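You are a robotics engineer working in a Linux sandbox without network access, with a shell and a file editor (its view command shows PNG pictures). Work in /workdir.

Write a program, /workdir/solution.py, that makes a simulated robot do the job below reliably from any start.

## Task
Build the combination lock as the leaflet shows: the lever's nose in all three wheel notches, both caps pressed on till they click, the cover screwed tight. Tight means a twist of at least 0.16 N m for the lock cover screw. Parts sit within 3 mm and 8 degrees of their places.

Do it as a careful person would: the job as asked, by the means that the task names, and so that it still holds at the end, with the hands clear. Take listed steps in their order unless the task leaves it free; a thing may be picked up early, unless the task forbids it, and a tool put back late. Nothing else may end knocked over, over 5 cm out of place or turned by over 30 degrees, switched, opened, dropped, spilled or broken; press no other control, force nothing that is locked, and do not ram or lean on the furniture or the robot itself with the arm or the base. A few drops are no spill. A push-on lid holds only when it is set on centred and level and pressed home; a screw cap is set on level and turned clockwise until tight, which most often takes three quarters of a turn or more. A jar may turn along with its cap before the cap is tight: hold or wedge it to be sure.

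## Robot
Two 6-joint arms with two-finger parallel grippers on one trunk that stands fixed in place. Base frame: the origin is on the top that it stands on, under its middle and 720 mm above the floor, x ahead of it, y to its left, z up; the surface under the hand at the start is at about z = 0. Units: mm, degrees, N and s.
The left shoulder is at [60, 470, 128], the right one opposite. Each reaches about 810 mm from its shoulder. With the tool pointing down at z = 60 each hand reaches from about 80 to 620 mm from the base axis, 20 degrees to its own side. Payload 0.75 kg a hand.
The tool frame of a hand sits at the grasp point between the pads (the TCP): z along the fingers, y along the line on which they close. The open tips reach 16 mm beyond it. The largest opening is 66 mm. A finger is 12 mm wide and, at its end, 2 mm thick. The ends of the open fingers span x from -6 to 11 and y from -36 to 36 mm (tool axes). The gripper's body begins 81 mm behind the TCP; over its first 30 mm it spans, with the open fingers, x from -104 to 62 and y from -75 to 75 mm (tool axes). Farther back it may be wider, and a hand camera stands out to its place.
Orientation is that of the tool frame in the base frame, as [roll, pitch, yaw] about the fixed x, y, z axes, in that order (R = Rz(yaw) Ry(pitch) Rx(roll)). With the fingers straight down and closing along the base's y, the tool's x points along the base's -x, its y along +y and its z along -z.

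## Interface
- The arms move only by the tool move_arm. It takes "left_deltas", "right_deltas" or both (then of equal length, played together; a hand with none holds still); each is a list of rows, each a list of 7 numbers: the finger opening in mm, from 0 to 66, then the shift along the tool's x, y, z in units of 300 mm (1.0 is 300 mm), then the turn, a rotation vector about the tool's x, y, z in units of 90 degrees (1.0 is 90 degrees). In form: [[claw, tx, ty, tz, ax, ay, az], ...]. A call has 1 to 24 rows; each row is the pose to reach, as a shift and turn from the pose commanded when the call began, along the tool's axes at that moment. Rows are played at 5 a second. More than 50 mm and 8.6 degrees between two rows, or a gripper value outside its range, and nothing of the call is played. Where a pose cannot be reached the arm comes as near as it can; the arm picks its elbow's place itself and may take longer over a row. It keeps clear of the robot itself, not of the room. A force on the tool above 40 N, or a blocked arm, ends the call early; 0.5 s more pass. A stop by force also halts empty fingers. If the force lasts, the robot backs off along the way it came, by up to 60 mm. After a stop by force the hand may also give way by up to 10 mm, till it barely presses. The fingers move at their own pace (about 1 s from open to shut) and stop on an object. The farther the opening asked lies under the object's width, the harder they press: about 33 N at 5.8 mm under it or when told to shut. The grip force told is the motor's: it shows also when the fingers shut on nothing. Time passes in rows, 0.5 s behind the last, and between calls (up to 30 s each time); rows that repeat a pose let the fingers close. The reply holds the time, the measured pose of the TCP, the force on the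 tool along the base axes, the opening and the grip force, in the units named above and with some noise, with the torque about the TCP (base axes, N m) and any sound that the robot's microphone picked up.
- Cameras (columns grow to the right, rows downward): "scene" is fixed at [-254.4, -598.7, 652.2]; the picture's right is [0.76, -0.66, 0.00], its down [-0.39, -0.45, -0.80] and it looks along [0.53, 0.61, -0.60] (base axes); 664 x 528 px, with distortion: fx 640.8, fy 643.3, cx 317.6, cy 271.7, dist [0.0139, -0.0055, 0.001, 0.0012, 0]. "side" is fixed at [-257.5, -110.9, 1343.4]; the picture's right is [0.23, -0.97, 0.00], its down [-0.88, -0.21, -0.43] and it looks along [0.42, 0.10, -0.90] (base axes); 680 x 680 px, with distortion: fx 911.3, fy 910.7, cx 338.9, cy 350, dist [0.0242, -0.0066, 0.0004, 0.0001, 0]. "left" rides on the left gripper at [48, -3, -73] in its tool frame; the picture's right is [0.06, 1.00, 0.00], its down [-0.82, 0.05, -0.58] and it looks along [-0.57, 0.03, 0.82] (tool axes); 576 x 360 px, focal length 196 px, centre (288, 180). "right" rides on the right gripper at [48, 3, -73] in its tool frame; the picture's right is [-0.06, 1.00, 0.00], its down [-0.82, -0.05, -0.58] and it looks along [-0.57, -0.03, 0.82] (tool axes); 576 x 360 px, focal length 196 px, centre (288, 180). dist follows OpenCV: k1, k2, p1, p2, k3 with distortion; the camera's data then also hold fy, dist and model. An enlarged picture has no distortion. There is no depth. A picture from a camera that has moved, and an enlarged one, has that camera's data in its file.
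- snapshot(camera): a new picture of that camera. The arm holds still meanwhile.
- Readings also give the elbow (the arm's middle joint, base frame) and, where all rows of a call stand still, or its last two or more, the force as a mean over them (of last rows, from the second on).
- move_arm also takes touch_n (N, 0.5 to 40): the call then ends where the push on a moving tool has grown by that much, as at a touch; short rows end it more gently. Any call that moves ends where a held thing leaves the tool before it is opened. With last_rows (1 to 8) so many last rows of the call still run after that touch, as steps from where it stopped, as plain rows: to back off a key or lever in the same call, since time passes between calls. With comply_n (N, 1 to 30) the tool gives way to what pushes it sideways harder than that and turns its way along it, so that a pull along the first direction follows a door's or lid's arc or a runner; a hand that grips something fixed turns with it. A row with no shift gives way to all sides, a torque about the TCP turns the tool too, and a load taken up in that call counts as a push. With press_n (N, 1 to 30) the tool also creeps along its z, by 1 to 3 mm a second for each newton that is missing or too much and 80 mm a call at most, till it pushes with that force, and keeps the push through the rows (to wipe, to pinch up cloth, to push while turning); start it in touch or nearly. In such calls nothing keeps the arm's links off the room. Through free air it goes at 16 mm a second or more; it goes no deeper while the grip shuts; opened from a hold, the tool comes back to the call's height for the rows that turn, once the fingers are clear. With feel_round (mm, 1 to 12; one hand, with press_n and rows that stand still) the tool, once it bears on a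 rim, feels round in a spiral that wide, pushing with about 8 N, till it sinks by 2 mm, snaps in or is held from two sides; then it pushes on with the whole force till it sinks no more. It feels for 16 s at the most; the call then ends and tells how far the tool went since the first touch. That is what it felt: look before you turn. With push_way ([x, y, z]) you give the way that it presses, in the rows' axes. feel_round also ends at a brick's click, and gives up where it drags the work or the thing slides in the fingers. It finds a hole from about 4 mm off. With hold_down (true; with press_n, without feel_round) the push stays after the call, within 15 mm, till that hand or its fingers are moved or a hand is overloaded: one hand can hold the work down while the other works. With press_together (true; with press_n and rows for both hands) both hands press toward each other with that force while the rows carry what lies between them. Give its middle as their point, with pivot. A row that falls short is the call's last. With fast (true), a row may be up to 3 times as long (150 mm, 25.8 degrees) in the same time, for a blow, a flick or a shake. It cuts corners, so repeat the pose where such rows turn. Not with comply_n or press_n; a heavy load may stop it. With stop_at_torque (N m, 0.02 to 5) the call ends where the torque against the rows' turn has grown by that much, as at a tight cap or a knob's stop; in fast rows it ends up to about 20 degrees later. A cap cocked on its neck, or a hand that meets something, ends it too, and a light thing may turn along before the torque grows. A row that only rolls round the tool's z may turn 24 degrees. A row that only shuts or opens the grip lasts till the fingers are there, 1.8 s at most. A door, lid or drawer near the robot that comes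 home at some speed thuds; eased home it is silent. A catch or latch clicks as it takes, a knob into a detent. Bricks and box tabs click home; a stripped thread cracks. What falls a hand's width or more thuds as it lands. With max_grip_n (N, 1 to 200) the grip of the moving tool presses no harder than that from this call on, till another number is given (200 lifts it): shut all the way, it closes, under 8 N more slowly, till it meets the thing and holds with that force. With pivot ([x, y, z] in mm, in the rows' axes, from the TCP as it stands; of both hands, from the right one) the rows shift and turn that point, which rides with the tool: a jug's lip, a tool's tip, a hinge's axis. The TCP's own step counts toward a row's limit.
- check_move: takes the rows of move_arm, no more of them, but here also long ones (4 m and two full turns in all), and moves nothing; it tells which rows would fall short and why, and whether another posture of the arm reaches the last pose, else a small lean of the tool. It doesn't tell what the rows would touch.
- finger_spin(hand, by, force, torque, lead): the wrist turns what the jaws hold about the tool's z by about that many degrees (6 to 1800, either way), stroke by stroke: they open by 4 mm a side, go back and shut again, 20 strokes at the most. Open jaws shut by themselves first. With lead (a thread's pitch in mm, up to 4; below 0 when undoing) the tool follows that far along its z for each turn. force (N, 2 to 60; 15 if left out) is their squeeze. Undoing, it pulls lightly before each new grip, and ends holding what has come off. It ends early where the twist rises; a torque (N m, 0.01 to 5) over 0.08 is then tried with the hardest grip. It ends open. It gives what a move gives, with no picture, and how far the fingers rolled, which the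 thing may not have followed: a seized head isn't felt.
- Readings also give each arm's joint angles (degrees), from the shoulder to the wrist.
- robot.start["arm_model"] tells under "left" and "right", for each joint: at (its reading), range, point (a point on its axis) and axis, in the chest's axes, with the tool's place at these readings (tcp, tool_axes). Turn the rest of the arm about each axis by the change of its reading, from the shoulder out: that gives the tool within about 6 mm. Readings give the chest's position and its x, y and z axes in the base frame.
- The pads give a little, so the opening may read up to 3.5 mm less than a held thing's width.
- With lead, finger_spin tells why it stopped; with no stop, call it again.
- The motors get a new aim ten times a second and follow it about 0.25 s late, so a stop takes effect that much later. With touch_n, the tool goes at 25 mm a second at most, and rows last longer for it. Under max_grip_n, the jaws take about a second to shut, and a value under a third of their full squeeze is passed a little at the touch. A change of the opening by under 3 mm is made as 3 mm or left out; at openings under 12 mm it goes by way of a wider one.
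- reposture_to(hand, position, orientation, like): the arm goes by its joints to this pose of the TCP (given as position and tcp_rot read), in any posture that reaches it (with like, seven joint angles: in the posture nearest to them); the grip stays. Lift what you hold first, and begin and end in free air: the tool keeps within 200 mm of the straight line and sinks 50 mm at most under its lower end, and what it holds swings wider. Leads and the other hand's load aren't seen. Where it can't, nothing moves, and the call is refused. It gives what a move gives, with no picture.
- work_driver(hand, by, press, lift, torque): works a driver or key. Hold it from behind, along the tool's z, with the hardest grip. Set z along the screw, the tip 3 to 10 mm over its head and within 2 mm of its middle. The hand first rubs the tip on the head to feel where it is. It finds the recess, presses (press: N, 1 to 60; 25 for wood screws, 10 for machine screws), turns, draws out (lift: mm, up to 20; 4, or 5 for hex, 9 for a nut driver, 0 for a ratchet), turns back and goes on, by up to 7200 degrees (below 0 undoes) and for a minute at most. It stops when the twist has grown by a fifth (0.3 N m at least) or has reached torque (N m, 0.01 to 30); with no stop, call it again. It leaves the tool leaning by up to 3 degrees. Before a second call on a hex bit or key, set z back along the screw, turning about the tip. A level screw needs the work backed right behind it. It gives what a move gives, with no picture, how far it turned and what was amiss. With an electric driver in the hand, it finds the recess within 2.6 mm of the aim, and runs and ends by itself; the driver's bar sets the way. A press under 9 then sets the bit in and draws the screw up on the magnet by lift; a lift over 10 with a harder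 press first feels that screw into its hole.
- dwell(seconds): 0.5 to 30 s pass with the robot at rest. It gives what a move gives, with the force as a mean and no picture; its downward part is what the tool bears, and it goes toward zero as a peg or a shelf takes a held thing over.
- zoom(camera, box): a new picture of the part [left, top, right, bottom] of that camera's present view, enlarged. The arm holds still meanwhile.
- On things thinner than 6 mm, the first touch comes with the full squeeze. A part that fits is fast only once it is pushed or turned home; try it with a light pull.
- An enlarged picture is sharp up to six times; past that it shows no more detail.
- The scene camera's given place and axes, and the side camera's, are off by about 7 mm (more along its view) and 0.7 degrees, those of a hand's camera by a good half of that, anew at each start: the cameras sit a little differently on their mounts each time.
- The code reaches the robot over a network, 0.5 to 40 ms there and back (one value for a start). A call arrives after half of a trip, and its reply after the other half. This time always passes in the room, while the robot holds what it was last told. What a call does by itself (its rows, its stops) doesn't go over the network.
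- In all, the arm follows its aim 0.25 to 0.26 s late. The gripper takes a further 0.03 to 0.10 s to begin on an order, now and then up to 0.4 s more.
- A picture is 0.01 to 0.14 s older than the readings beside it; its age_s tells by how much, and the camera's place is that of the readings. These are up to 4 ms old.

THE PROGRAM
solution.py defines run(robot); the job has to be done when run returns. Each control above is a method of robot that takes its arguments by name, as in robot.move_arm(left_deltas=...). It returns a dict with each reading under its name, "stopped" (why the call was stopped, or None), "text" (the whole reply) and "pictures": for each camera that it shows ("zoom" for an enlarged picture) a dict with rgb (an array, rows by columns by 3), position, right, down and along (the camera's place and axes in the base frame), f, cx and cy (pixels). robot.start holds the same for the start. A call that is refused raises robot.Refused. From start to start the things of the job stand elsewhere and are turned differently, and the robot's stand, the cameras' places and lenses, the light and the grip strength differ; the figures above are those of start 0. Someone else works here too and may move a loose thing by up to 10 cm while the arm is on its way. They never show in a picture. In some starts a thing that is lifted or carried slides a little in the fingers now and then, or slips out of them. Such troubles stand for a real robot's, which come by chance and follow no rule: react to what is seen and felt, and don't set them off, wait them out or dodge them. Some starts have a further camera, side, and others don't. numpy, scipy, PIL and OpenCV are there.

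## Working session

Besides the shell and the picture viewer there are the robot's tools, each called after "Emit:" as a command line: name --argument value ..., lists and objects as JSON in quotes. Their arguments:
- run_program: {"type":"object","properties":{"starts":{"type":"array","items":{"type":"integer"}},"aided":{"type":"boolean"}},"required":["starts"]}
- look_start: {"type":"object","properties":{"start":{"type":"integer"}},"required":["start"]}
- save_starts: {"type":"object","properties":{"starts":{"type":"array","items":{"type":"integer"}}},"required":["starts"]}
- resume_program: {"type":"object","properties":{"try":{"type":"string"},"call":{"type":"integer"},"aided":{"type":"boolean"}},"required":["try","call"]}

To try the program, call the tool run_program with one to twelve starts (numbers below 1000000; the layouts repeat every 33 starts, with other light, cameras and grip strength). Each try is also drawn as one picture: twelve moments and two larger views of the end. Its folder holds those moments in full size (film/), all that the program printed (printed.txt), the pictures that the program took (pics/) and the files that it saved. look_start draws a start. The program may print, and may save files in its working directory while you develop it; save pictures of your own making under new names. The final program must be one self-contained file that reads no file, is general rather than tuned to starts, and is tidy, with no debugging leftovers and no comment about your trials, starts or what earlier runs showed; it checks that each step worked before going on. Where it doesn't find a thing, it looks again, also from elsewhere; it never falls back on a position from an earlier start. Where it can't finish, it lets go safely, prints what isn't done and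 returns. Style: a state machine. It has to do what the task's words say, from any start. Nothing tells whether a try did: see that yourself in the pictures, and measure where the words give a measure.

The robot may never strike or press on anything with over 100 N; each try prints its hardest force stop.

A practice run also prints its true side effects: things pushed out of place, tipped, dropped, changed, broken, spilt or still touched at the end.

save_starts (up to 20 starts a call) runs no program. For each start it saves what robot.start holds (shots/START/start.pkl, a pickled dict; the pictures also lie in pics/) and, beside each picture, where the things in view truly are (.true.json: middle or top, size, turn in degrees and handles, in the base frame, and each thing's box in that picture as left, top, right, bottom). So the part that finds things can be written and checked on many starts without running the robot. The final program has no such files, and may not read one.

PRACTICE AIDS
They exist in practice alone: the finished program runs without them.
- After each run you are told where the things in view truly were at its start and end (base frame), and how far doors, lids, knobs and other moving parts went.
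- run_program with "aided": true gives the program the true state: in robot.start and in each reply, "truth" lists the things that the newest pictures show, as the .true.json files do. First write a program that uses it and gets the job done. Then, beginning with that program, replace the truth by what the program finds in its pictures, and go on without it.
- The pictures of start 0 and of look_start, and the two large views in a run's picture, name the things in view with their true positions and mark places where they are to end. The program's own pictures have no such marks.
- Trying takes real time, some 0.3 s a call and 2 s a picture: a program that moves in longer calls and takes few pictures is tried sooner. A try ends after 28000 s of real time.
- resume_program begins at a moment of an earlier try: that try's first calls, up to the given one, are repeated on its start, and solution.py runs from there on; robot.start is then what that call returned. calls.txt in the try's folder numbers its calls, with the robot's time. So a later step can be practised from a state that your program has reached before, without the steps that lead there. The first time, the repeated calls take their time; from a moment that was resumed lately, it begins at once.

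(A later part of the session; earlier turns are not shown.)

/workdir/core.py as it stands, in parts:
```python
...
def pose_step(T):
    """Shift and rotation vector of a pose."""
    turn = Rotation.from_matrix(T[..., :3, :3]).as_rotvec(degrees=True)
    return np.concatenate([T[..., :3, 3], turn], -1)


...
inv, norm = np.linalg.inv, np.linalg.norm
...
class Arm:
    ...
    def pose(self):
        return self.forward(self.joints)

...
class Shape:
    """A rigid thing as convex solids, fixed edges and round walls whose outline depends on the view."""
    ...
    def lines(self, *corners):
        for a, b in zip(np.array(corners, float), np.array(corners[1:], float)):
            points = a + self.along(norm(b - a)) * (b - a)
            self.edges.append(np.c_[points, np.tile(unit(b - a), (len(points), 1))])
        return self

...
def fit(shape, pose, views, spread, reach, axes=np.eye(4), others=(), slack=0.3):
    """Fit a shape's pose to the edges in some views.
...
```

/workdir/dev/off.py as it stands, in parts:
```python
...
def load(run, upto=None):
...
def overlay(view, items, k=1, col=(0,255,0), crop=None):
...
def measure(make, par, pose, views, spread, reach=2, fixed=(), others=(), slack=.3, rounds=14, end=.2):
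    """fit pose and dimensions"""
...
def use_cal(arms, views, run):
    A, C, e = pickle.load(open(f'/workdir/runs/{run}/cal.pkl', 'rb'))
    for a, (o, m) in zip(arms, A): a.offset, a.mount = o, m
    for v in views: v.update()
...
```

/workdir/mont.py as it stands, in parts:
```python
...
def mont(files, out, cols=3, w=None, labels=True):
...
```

View /workdir/pics/m1.png

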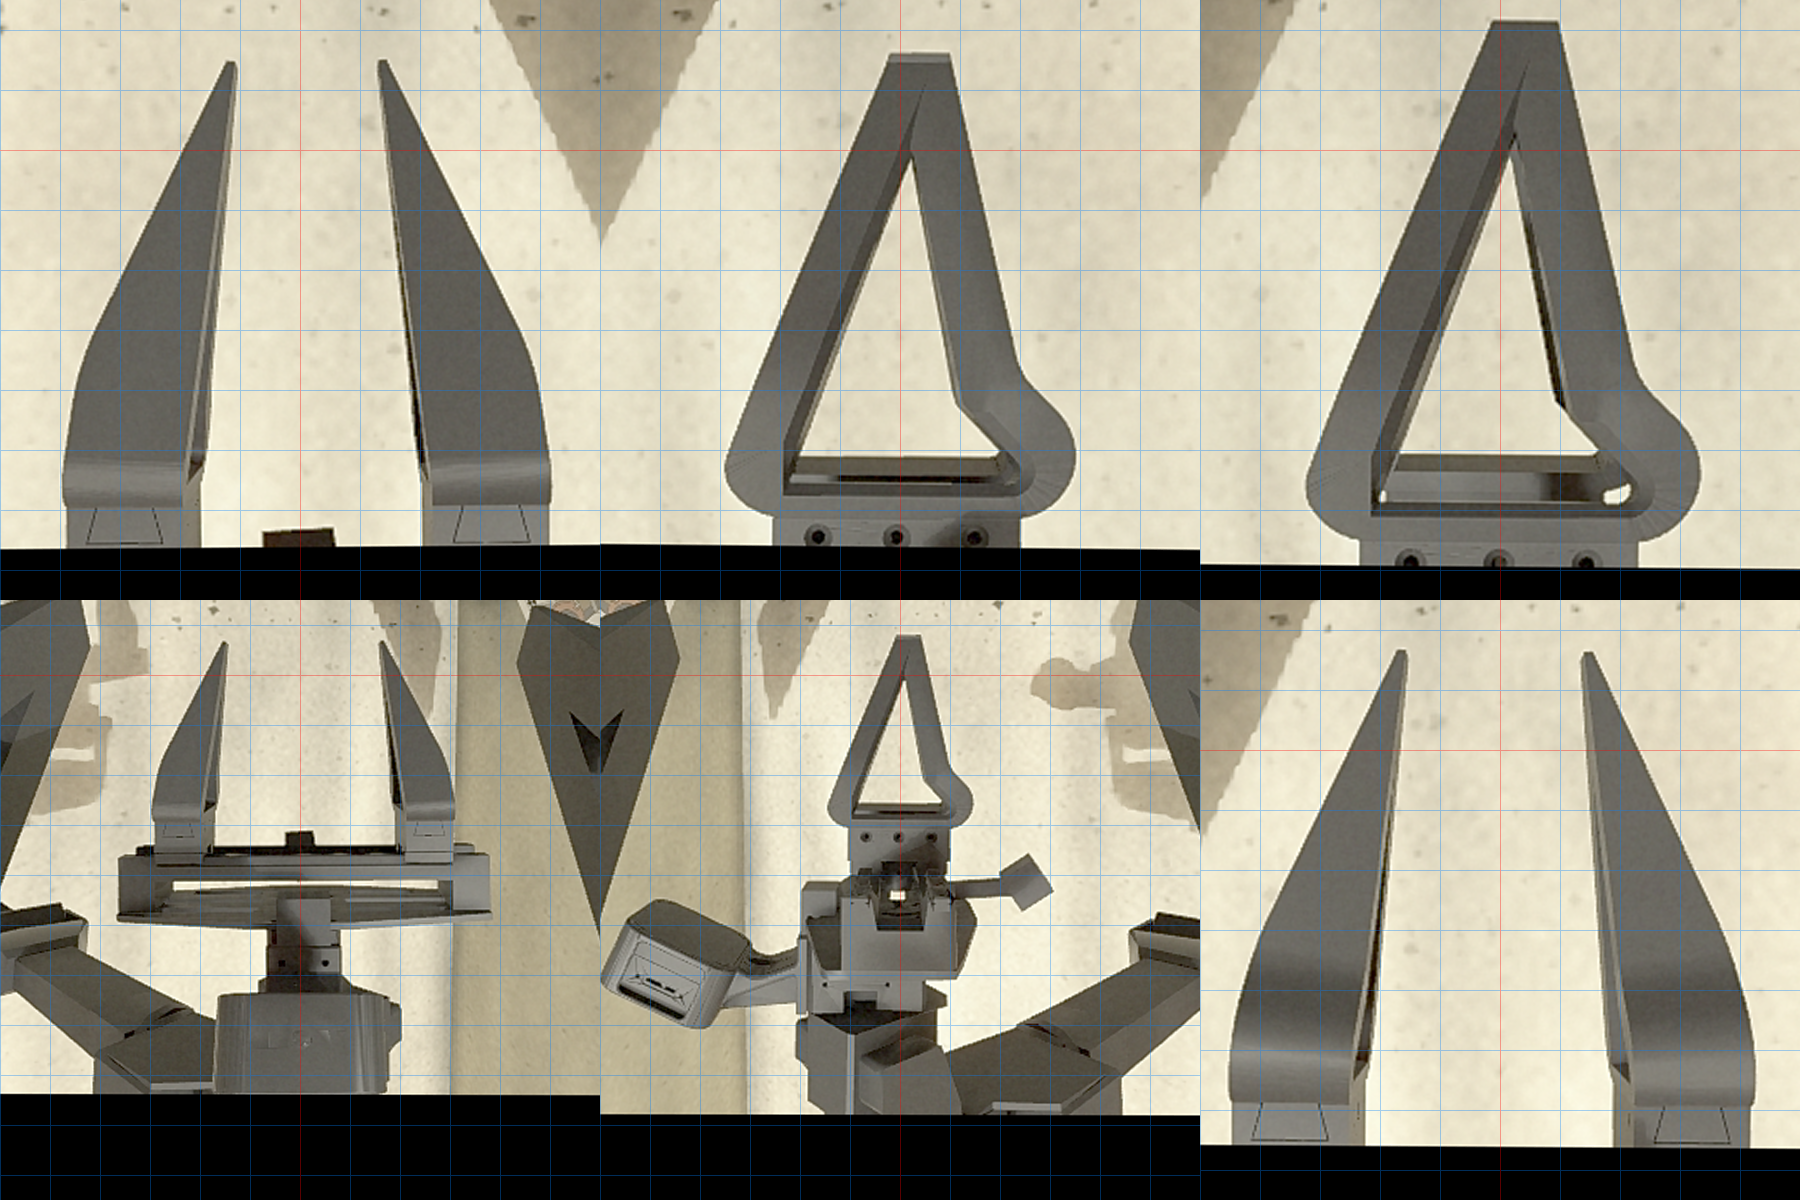

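```bash
cd /workdir; cat > /tmp/t4.py <<'EOF'
from dev.off import *
import copy
L,arms,views,truth=load('009_start0'); use_cal(arms,views,'008_start0')
def hand(w,x0,x1,yi,t,a0,a1,bi,bo,zt=16):
    s=Shape(1.5)
    for m in(1,-1):
        tip=[(x0,m*(w/2+yi),zt),(x1,m*(w/2+yi),zt),(x1,m*(w/2+yi+t),zt),(x0,m*(w/2+yi+t),zt)]
        root=[(a0,m*(w/2+bi),-25),(a1,m*(w/2+bi),-25),(a1,m*(w/2+bo),-25),(a0,m*(w/2+bo),-25)]
        s.solids.append(np.array(tip+root)); s.lines(*tip,tip[0])
        for a,b in zip(tip,root): s.lines(a,b)
    return s
def rel(k,j):
    v=copy.copy(views[4*k+j]); v.pose=inv(views[4*k+3].tool)@v.pose; v.eye=v.pose[:3,3]; v.fingers=[]; return v
par=dict(w=30,x0=-2,x1=8.5,yi=0,t=1.7,a0=-18,a1=17,bi=2.9,bo=21)
V=[rel(k,1) for k in(4,5,6,8)]
sh,T=measure(hand,par,np.eye(4),V,[1,1,1,.3,.3,.3],reach=1.5,fixed=['w'],slack=.7)
V2=[rel(k,1) for k in(0,7)]; measure(hand,{**par,'w':66},np.eye(4),V2,[1,1,1,.3,.3,.3],reach=1.5,fixed=['w'],slack=.7)
O=[rel(k,3) for k in(4,5,6,8,0,7,1)]
f=fit(sh,np.eye(4),O[:4],[2,2,2,.01,.01,.01],1.5,slack=.01); print(pose_step(f.pose),f.score)
mont([overlay(v,[(sh,T)],1.6) for v in V[1:3]]+[overlay(O[0],[(sh,f.pose)],1.6),overlay(O[4],[(hand(**{**par,'w':66}),f.pose)],1.6)],'pics/m1.png',2)
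EOF
python3 /tmp/t4.py
```

```text
x0=-1.41(0.75) x1=8.55(0.75) yi=-0.25(0.06) t=1.33(0.11) a0=-16.65(0.75) a1=16.36(0.75) bi=4.14(0.07) bo=19.56(0.10) score 0.78
  pose [ 0.33 -0.6   0.36 -0.42 -0.02  0.09] drift 0.44576552489165383
x0=-1.34(0.84) x1=8.42(0.86) yi=-0.42(0.12) t=1.44(0.12) a0=-17.06(0.85) a1=16.02(0.87) bi=3.84(0.12) bo=19.30(0.15) score 0.84
  pose [ 0.13  0.18  0.22  0.45 -0.4   0.33] drift 0.35210975375277465
[ 0.68 -0.24  0.06 -0.   -0.    0.  ] 0.604549047944787
```

View /workdir/pics/m1.png

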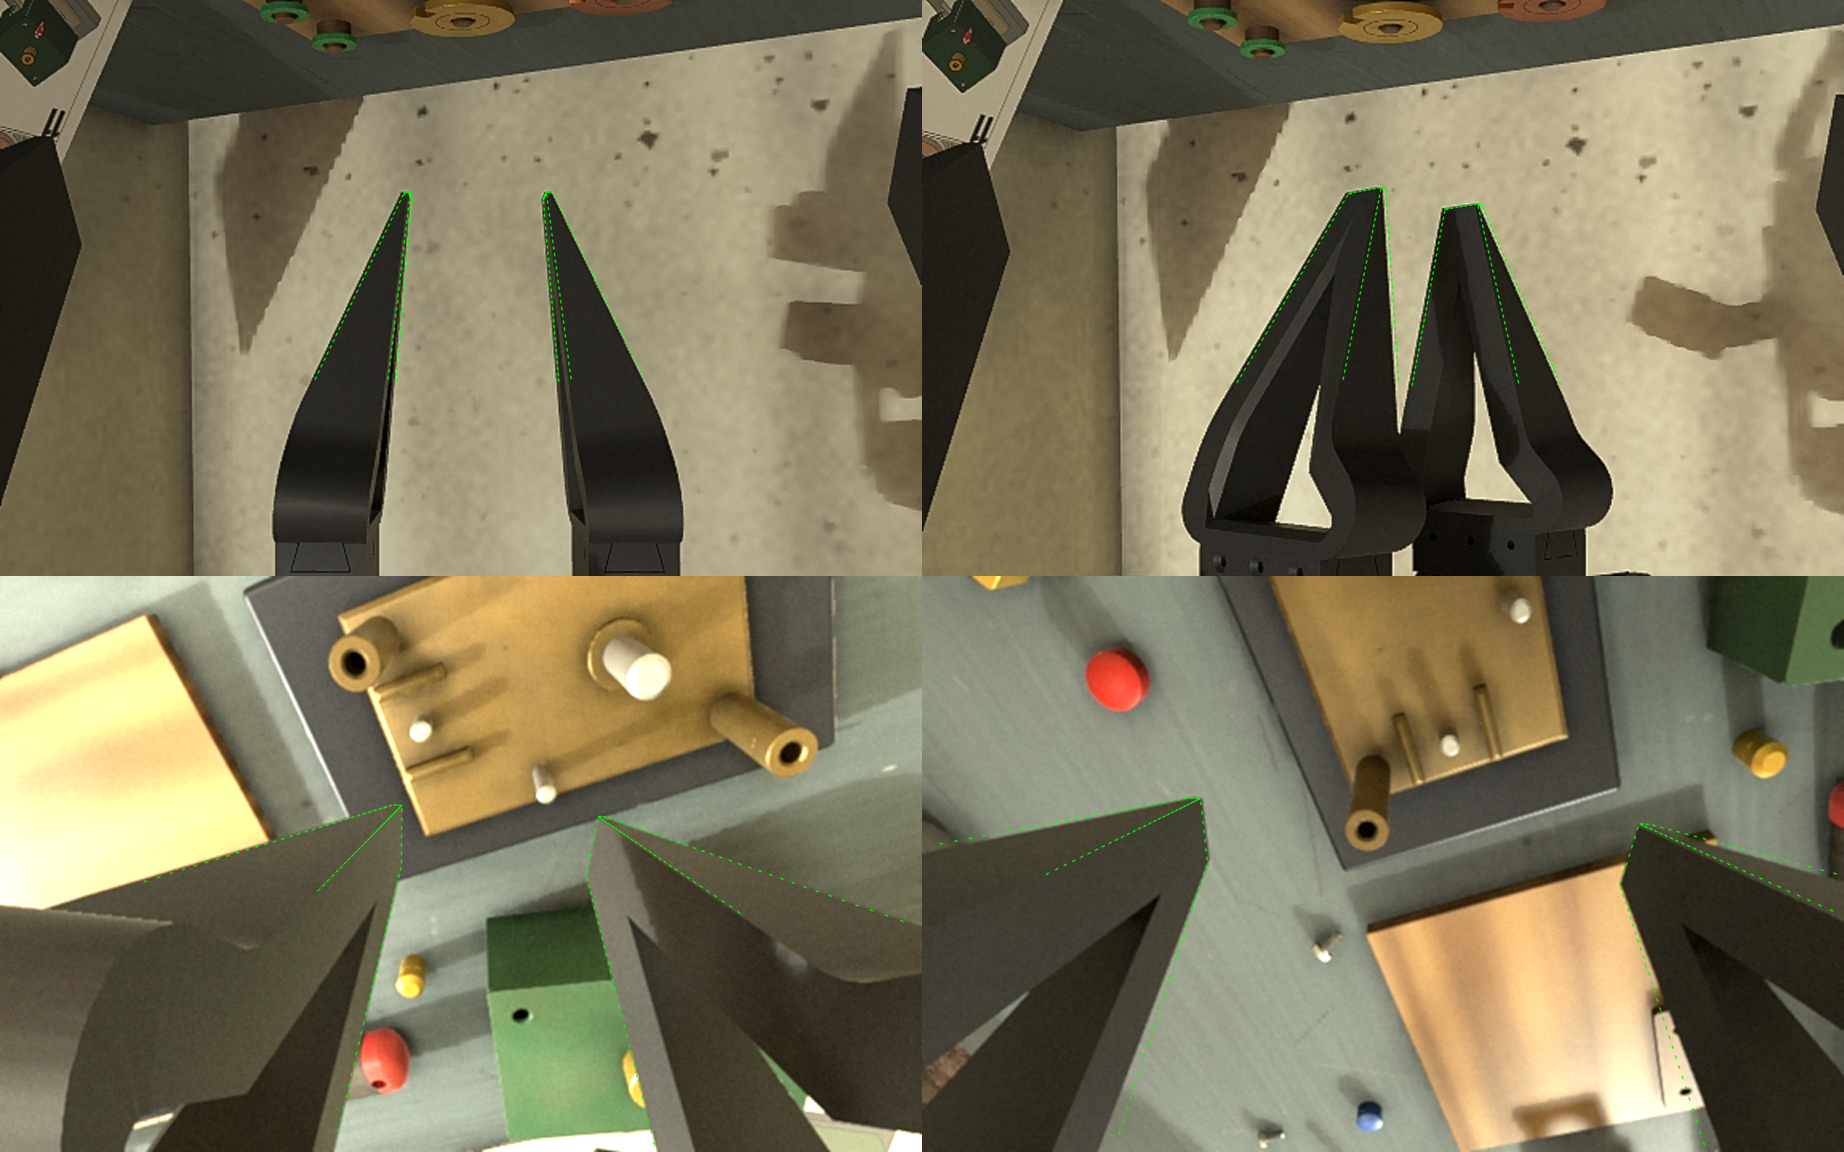

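```bash
cd /workdir && ls -la . src dev runs
```

```text
.:
total 132
drwxr-xr-x  9 agent agent  4096 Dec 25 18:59 .
drwxr-xr-x 22 root  root   4096 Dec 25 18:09 ..
-rw-r--r--  1 agent agent   352 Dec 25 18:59 build.py
-rw-r--r--  1 agent agent 27110 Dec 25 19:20 core.py
-rw-r--r--  1 agent agent  1520 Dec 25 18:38 ctl.py
drwxr-xr-x  2 agent agent  4096 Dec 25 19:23 dev
drwxr-xr-x  2 agent agent  4096 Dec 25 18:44 exp
-rw-r--r--  1 agent agent  2529 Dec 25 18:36 kfit.py
-rw-r--r--  1 agent agent   776 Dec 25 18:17 mont.py
-rw-r--r--  1 agent agent  1120 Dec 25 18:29 ortho.py
drwxr-xr-x  2 agent agent  4096 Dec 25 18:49 pics
drwxr-xr-x 24 agent agent  4096 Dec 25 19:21 runs
-rw-r--r--  1 agent agent  5096 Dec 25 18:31 sfm.py
drwxr-xr-x 25 agent agent  4096 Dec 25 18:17 shots
-rw-r--r--  1 agent agent 29436 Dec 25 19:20 solution.py
drwxr-xr-x  2 agent agent  4096 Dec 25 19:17 src
drwxr-xr-x  3 agent agent  4096 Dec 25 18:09 start0

dev:
total 32
drwxr-xr-x 2 agent agent 4096 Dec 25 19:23 .
drwxr-xr-x 9 agent agent 4096 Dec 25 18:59 ..
-rw-r--r-- 1 agent agent 3626 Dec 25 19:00 e5.py
-rw-r--r-- 1 agent agent 1498 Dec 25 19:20 e6.py
-rw-r--r-- 1 agent agent 1620 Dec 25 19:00 fake.py
-rw-r--r-- 1 agent agent  824 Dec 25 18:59 log.py
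-rw-r--r-- 1 agent agent 5254 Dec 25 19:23 off.py

runs:
total 96
drwxr-xr-x 24 agent agent 4096 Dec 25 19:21 .
drwxr-xr-x  9 agent agent 4096 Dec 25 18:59 ..
drwxr-xr-x  4 agent agent 4096 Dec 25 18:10 001_start0
drwxr-xr-x  4 agent agent 4096 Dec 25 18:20 004_start0
drwxr-xr-x  4 agent agent 4096 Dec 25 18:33 005_start0
drwxr-xr-x  4 agent agent 4096 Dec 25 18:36 005_start2
drwxr-xr-x  4 agent agent 4096 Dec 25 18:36 005_start4
drwxr-xr-x  4 agent agent 4096 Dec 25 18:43 006_start0
drwxr-xr-x  4 agent agent 4096 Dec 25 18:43 006_start2
drwxr-xr-x  4 agent agent 4096 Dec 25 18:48 007_start0
drwxr-xr-x  4 agent agent 4096 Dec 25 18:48 007_start2
drwxr-xr-x  4 agent agent 4096 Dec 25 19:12 008_start0
drwxr-xr-x  4 agent agent 4096 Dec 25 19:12 008_start1
drwxr-xr-x  4 agent agent 4096 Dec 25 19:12 008_start11
drwxr-xr-x  4 agent agent 4096 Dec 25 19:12 008_start13
drwxr-xr-x  4 agent agent 4096 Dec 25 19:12 008_start16
drwxr-xr-x  4 agent agent 4096 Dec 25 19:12 008_start19
drwxr-xr-x  4 agent agent 4096 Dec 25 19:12 008_start20
drwxr-xr-x  4 agent agent 4096 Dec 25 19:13 008_start22
drwxr-xr-x  4 agent agent 4096 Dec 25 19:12 008_start3
drwxr-xr-x  4 agent agent 4096 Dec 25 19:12 008_start7
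drwxr-xr-x  4 agent agent 4096 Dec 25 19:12 008_start8
drwxr-xr-x  4 agent agent 4096 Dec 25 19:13 008_start9
drwxr-xr-x  4 agent agent 4096 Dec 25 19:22 009_start0

src:
total 52
drwxr-xr-x 2 agent agent 4096 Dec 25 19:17 .
drwxr-xr-x 9 agent agent 4096 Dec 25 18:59 ..
-rw-r--r-- 1 agent agent  769 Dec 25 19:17 00_head.py
-rw-r--r-- 1 agent agent 1918 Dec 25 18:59 10_geometry.py
-rw-r--r-- 1 agent agent 6391 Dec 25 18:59 20_arm.py
-rw-r--r-- 1 agent agent 8935 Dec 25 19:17 30_camera.py
-rw-r--r-- 1 agent agent 8954 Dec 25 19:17 40_shape.py
-rw-r--r-- 1 agent agent  143 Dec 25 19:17 50_parts.py
```

```bash
cd /workdir && cat build.py src/00_head.py src/10_geometry.py src/20_arm.py
```

```text
"""python3 build.py [dev files...]  -> solution.py"""
import glob, sys
text = ''.join(open(f).read() for f in sorted(glob.glob('/workdir/src/*.py'))).rstrip() + '\n'
open('/workdir/core.py', 'w').write(text)
for f in sys.argv[1:]:
    text += '\n\n' + open(f).read()
open('/workdir/solution.py', 'w').write(text)
print(len(text.splitlines()), 'lines')
"""Build the combination lock with a two-armed robot.

The arms first calibrate their joints and hand cameras on pictures of the bench and map it.
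A state machine then takes the parts in the leaflet's order: find, pick, relay or stand up
where needed, fit, verify. Lengths are in mm, angles in degrees, poses are 4 x 4 matrices.
"""
from dataclasses import dataclass, field
from functools import cached_property, lru_cache
from itertools import product

import cv2
import numpy as np
from scipy import ndimage, sparse
from scipy.sparse.csgraph import connected_components
from scipy.spatial import ConvexHull
from scipy.spatial.transform import Rotation

X, Y, Z = 0, 1, 2
UP = np.array([0.0, 0.0, 1.0])


class Trouble(Exception):
    """A step did not work out."""


# ---------------------------------------------------------------- geometry

def rot(axis, degrees):
    """Turn about a coordinate axis; an array of angles gives an array of poses."""
    angle = np.radians(degrees)
    T = np.zeros(np.shape(angle) + (4, 4))
    i, j = (axis + 1) % 3, (axis + 2) % 3
    T[..., axis, axis] = T[..., 3, 3] = 1
    T[..., i, i] = T[..., j, j] = np.cos(angle)
    T[..., j, i], T[..., i, j] = np.sin(angle), -np.sin(angle)
    return T


def shift(x=0.0, y=0.0, z=0.0):
    offset = np.stack(np.broadcast_arrays(x, y, z), -1)
    T = np.tile(np.eye(4), offset.shape[:-1] + (1, 1))
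    T[..., :3, 3] = offset
    return T


def make_pose(position, matrix):
    T = shift(*position)
    T[:3, :3] = Rotation.from_matrix(matrix).as_matrix()
    return T


def small_pose(step):
    """Pose from a shift and a rotation vector."""
    return make_pose(step[:3], Rotation.from_rotvec(step[3:], degrees=True).as_matrix())


def pose_step(T):
    """Shift and rotation vector of a pose."""
    turn = Rotation.from_matrix(T[..., :3, :3]).as_rotvec(degrees=True)
    return np.concatenate([T[..., :3, 3], turn], -1)


def apply(T, points):
    return np.asarray(points) @ np.swapaxes(T[..., :3, :3], -1, -2) + T[..., None, :3, 3].reshape(
        T.shape[:-2] + (1,) * (np.ndim(points) - 1) + (3,))


def unit(vectors):
    return vectors / np.maximum(norm(vectors, axis=-1, keepdims=True), 1e-9)


def angle_between(a, b):
    return np.degrees(np.arccos(np.clip(np.sum(unit(a) * unit(b), -1), -1, 1)))


def wrap(degrees):
    return (degrees + 180) % 360 - 180


def heading(vector):
    return np.degrees(np.arctan2(vector[..., Y], vector[..., X]))


def grid(*axes):
    """All combinations of the given values, one flat array for each axis."""
    return [a.ravel().astype(float) for a in np.meshgrid(*axes, indexing='ij')]


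inv, norm = np.linalg.inv, np.linalg.norm
DOWN = rot(Y, 180)


# ---------------------------------------------------------------- arms

UPPER_ARM, FOREARM, HAND_LENGTH, ELBOW_CRANK = 305.9, 300.0, 199.74, 11.22
JOINT_LOW = np.array([-170, -100, 8, -110, 14, -170])
JOINT_HIGH = np.array([170, 66, 172, 110, 122, 170])
DEAD_BAND = np.array([0.3, 0.5, 0.5, 0.2, 0.2, 0.35])
ROW_TURN, MAX_ROWS, WIDE_OPEN = 8.0, 20, 66.0


class Link:
    """The robot's controls, with the newest readings kept."""

    def __init__(self, robot):
        self.robot, self.reading = robot, robot.start

    def call(self, control, **arguments):
        try:
            reply = getattr(self.robot, control)(**arguments)
        except self.robot.Refused as refusal:
            raise Trouble(f'{control} was refused: {refusal}') from refusal
        if 'left_position' in reply:
            self.reading = reply
        return reply


class Arm:
    """One arm. Poses and joints are true ones, that is readings corrected by the calibration."""

    def __init__(self, link, side):
        self.link, self.side = link, side
        self.sign = -1 if side == 'left' else 1
        self.shoulder = np.array([60.0, -470.0 * self.sign, 128.0])
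        self.offset = np.zeros(6)
        self.sag = np.array([0, -1.0, -0.6, 0, 0, 0])
        self.drive = np.zeros(6)
        self.opening = WIDE_OPEN
        self.command = self.read_joints()
        self.aim = self.command.copy()
        self.in_step = False
        picture = link.reading['pictures'][side]
        self.told_mount = inv(self.read_pose()) @ told_camera(picture)
        self.mount = self.told_mount.copy()

    def frames(self, joints):
        """Poses of the shoulder, the elbow, the wrist's three joints and the tool."""
        q = np.moveaxis(np.asarray(joints, float), -1, 0)
        waist = shift(*self.shoulder) @ rot(Z, self.sign * q[0])
        elbow = waist @ rot(Y, q[1] + ELBOW_CRANK) @ shift(z=UPPER_ARM)
        wrist = elbow @ rot(Y, q[2] - 90 - ELBOW_CRANK) @ shift(x=FOREARM)
        hand = wrist @ rot(X, self.sign * q[3]) @ rot(Y, q[4]) @ rot(X, self.sign * q[5])
        return elbow, wrist, hand @ rot(Y, 90) @ shift(z=HAND_LENGTH)

    def forward(self, joints):
        return self.frames(joints)[-1]

    def inverse(self, T):
        """Joints for tool poses, elbow up; NaN where out of reach."""
        wrist = T[..., :3, 3] - HAND_LENGTH * T[..., :3, Z] - self.shoulder
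        out, high = norm(wrist[..., :2], axis=-1), wrist[..., Z]
        span = np.hypot(out, high)
        cosine = (UPPER_ARM ** 2 + span ** 2 - FOREARM ** 2) / (2 * UPPER_ARM * span)
        lean = np.arctan2(out, high) - np.arccos(np.where(abs(cosine) < 1, cosine, np.nan))
        pitch = np.degrees(np.arctan2(UPPER_ARM * np.cos(lean) - high, out - UPPER_ARM * np.sin(lean)))
        W = rot(Y, -pitch) @ rot(Z, -heading(wrist)) @ T @ rot(Y, -90)
        second = np.degrees(lean) - ELBOW_CRANK
        return np.stack([self.sign * heading(wrist), second, pitch + 90 - second,
                         self.sign * np.degrees(np.arctan2(W[..., 1, 0], -W[..., 2, 0])),
                         np.degrees(np.arccos(np.clip(W[..., 0, 0], -1, 1))),
                         self.sign * np.degrees(np.arctan2(W[..., 0, 1], W[..., 0, 2]))], -1)

    def read(self, name):
        return self.link.reading[f'{self.side}_{name}']

    def read_pose(self):
        turn = Rotation.from_euler('xyz', self.read('tcp_rot'), degrees=True)
        return make_pose(self.read('position'), turn.as_matrix())

    def read_joints(self):
        return self.inverse(self.read_pose())

    @property
    def joints(self):
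        return self.read_joints() + self.offset

    @property
    def pose(self):
        return self.forward(self.joints)

    def send(self, commands, **options):
        """Play joint commands as rows; tells whether all of them were played."""
        for first in range(0, len(commands), MAX_ROWS):
            chunk = np.array(commands[first:first + MAX_ROWS])
            steps = pose_step(inv(self.forward(self.command)) @ self.forward(chunk))
            rows = [[float(self.opening), *map(float, step / ([300] * 3 + [90] * 3))] for step in steps]
            reply = self.link.call('move_arm', **{f'{self.side}_deltas': rows}, **options)
            self.command = chunk[-1]
            if reply['stopped']:
                self.lose_step()
                return False
        return True

    def lose_step(self):
        """After a call that moved the command by itself, take the command to be where the arm is."""
        self.command, self.aim = self.read_joints(), self.joints
        self.in_step = False

    def regain_step(self):
        """In free air, give the arm an absolute command so that relative rows add up again."""
        self.aim = self.joints
        self.command = self.read_joints() + self.sag
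        T = self.forward(self.command)
        angles = Rotation.from_matrix(T[:3, :3]).as_euler('xyz', degrees=True)
        self.link.call('reposture_to', hand=self.side, position=T[:3, 3].tolist(),
                       orientation=angles.tolist(), like=np.insert(self.command, 2, 0).tolist())
        self.in_step = True

    def follow(self, waypoints, speed=40.0, hold=0, **options):
        """Go through joint waypoints at `speed` mm a row, leading each joint by its sag and friction."""
        path = np.vstack([self.aim, waypoints])
        fine = np.vstack([np.linspace(a, b, 8, endpoint=False) for a, b in zip(path, path[1:])] + [path[-1]])
        poses = self.forward(fine)
        steps = pose_step(inv(poses[:-1]) @ poses[1:])
        effort = np.maximum(norm(steps[:, :3], axis=1) / speed, norm(steps[:, 3:], axis=1) / (0.7 * ROW_TURN))
        clock = np.r_[0, np.cumsum(effort + 1e-9)]
        ticks = np.linspace(0, clock[-1], int(np.ceil(clock[-1])) + 1)[1:]
        commands, start = [], self.joints
        for tick in ticks:
            aim = np.array([np.interp(tick, clock, joint) for joint in fine.T])
            moving = abs(aim - self.aim) > 0.05
            self.drive = np.where(moving, np.sign(aim - self.aim), self.drive)
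            self.aim = aim
            commands.append(aim - self.offset + self.sag + DEAD_BAND * self.drive)
        return self.send(commands + commands[-1:] * hold, **options)


def told_camera(picture):
    return make_pose(picture['position'], np.array([picture['right'], picture['down'], picture['along']]).T)
```

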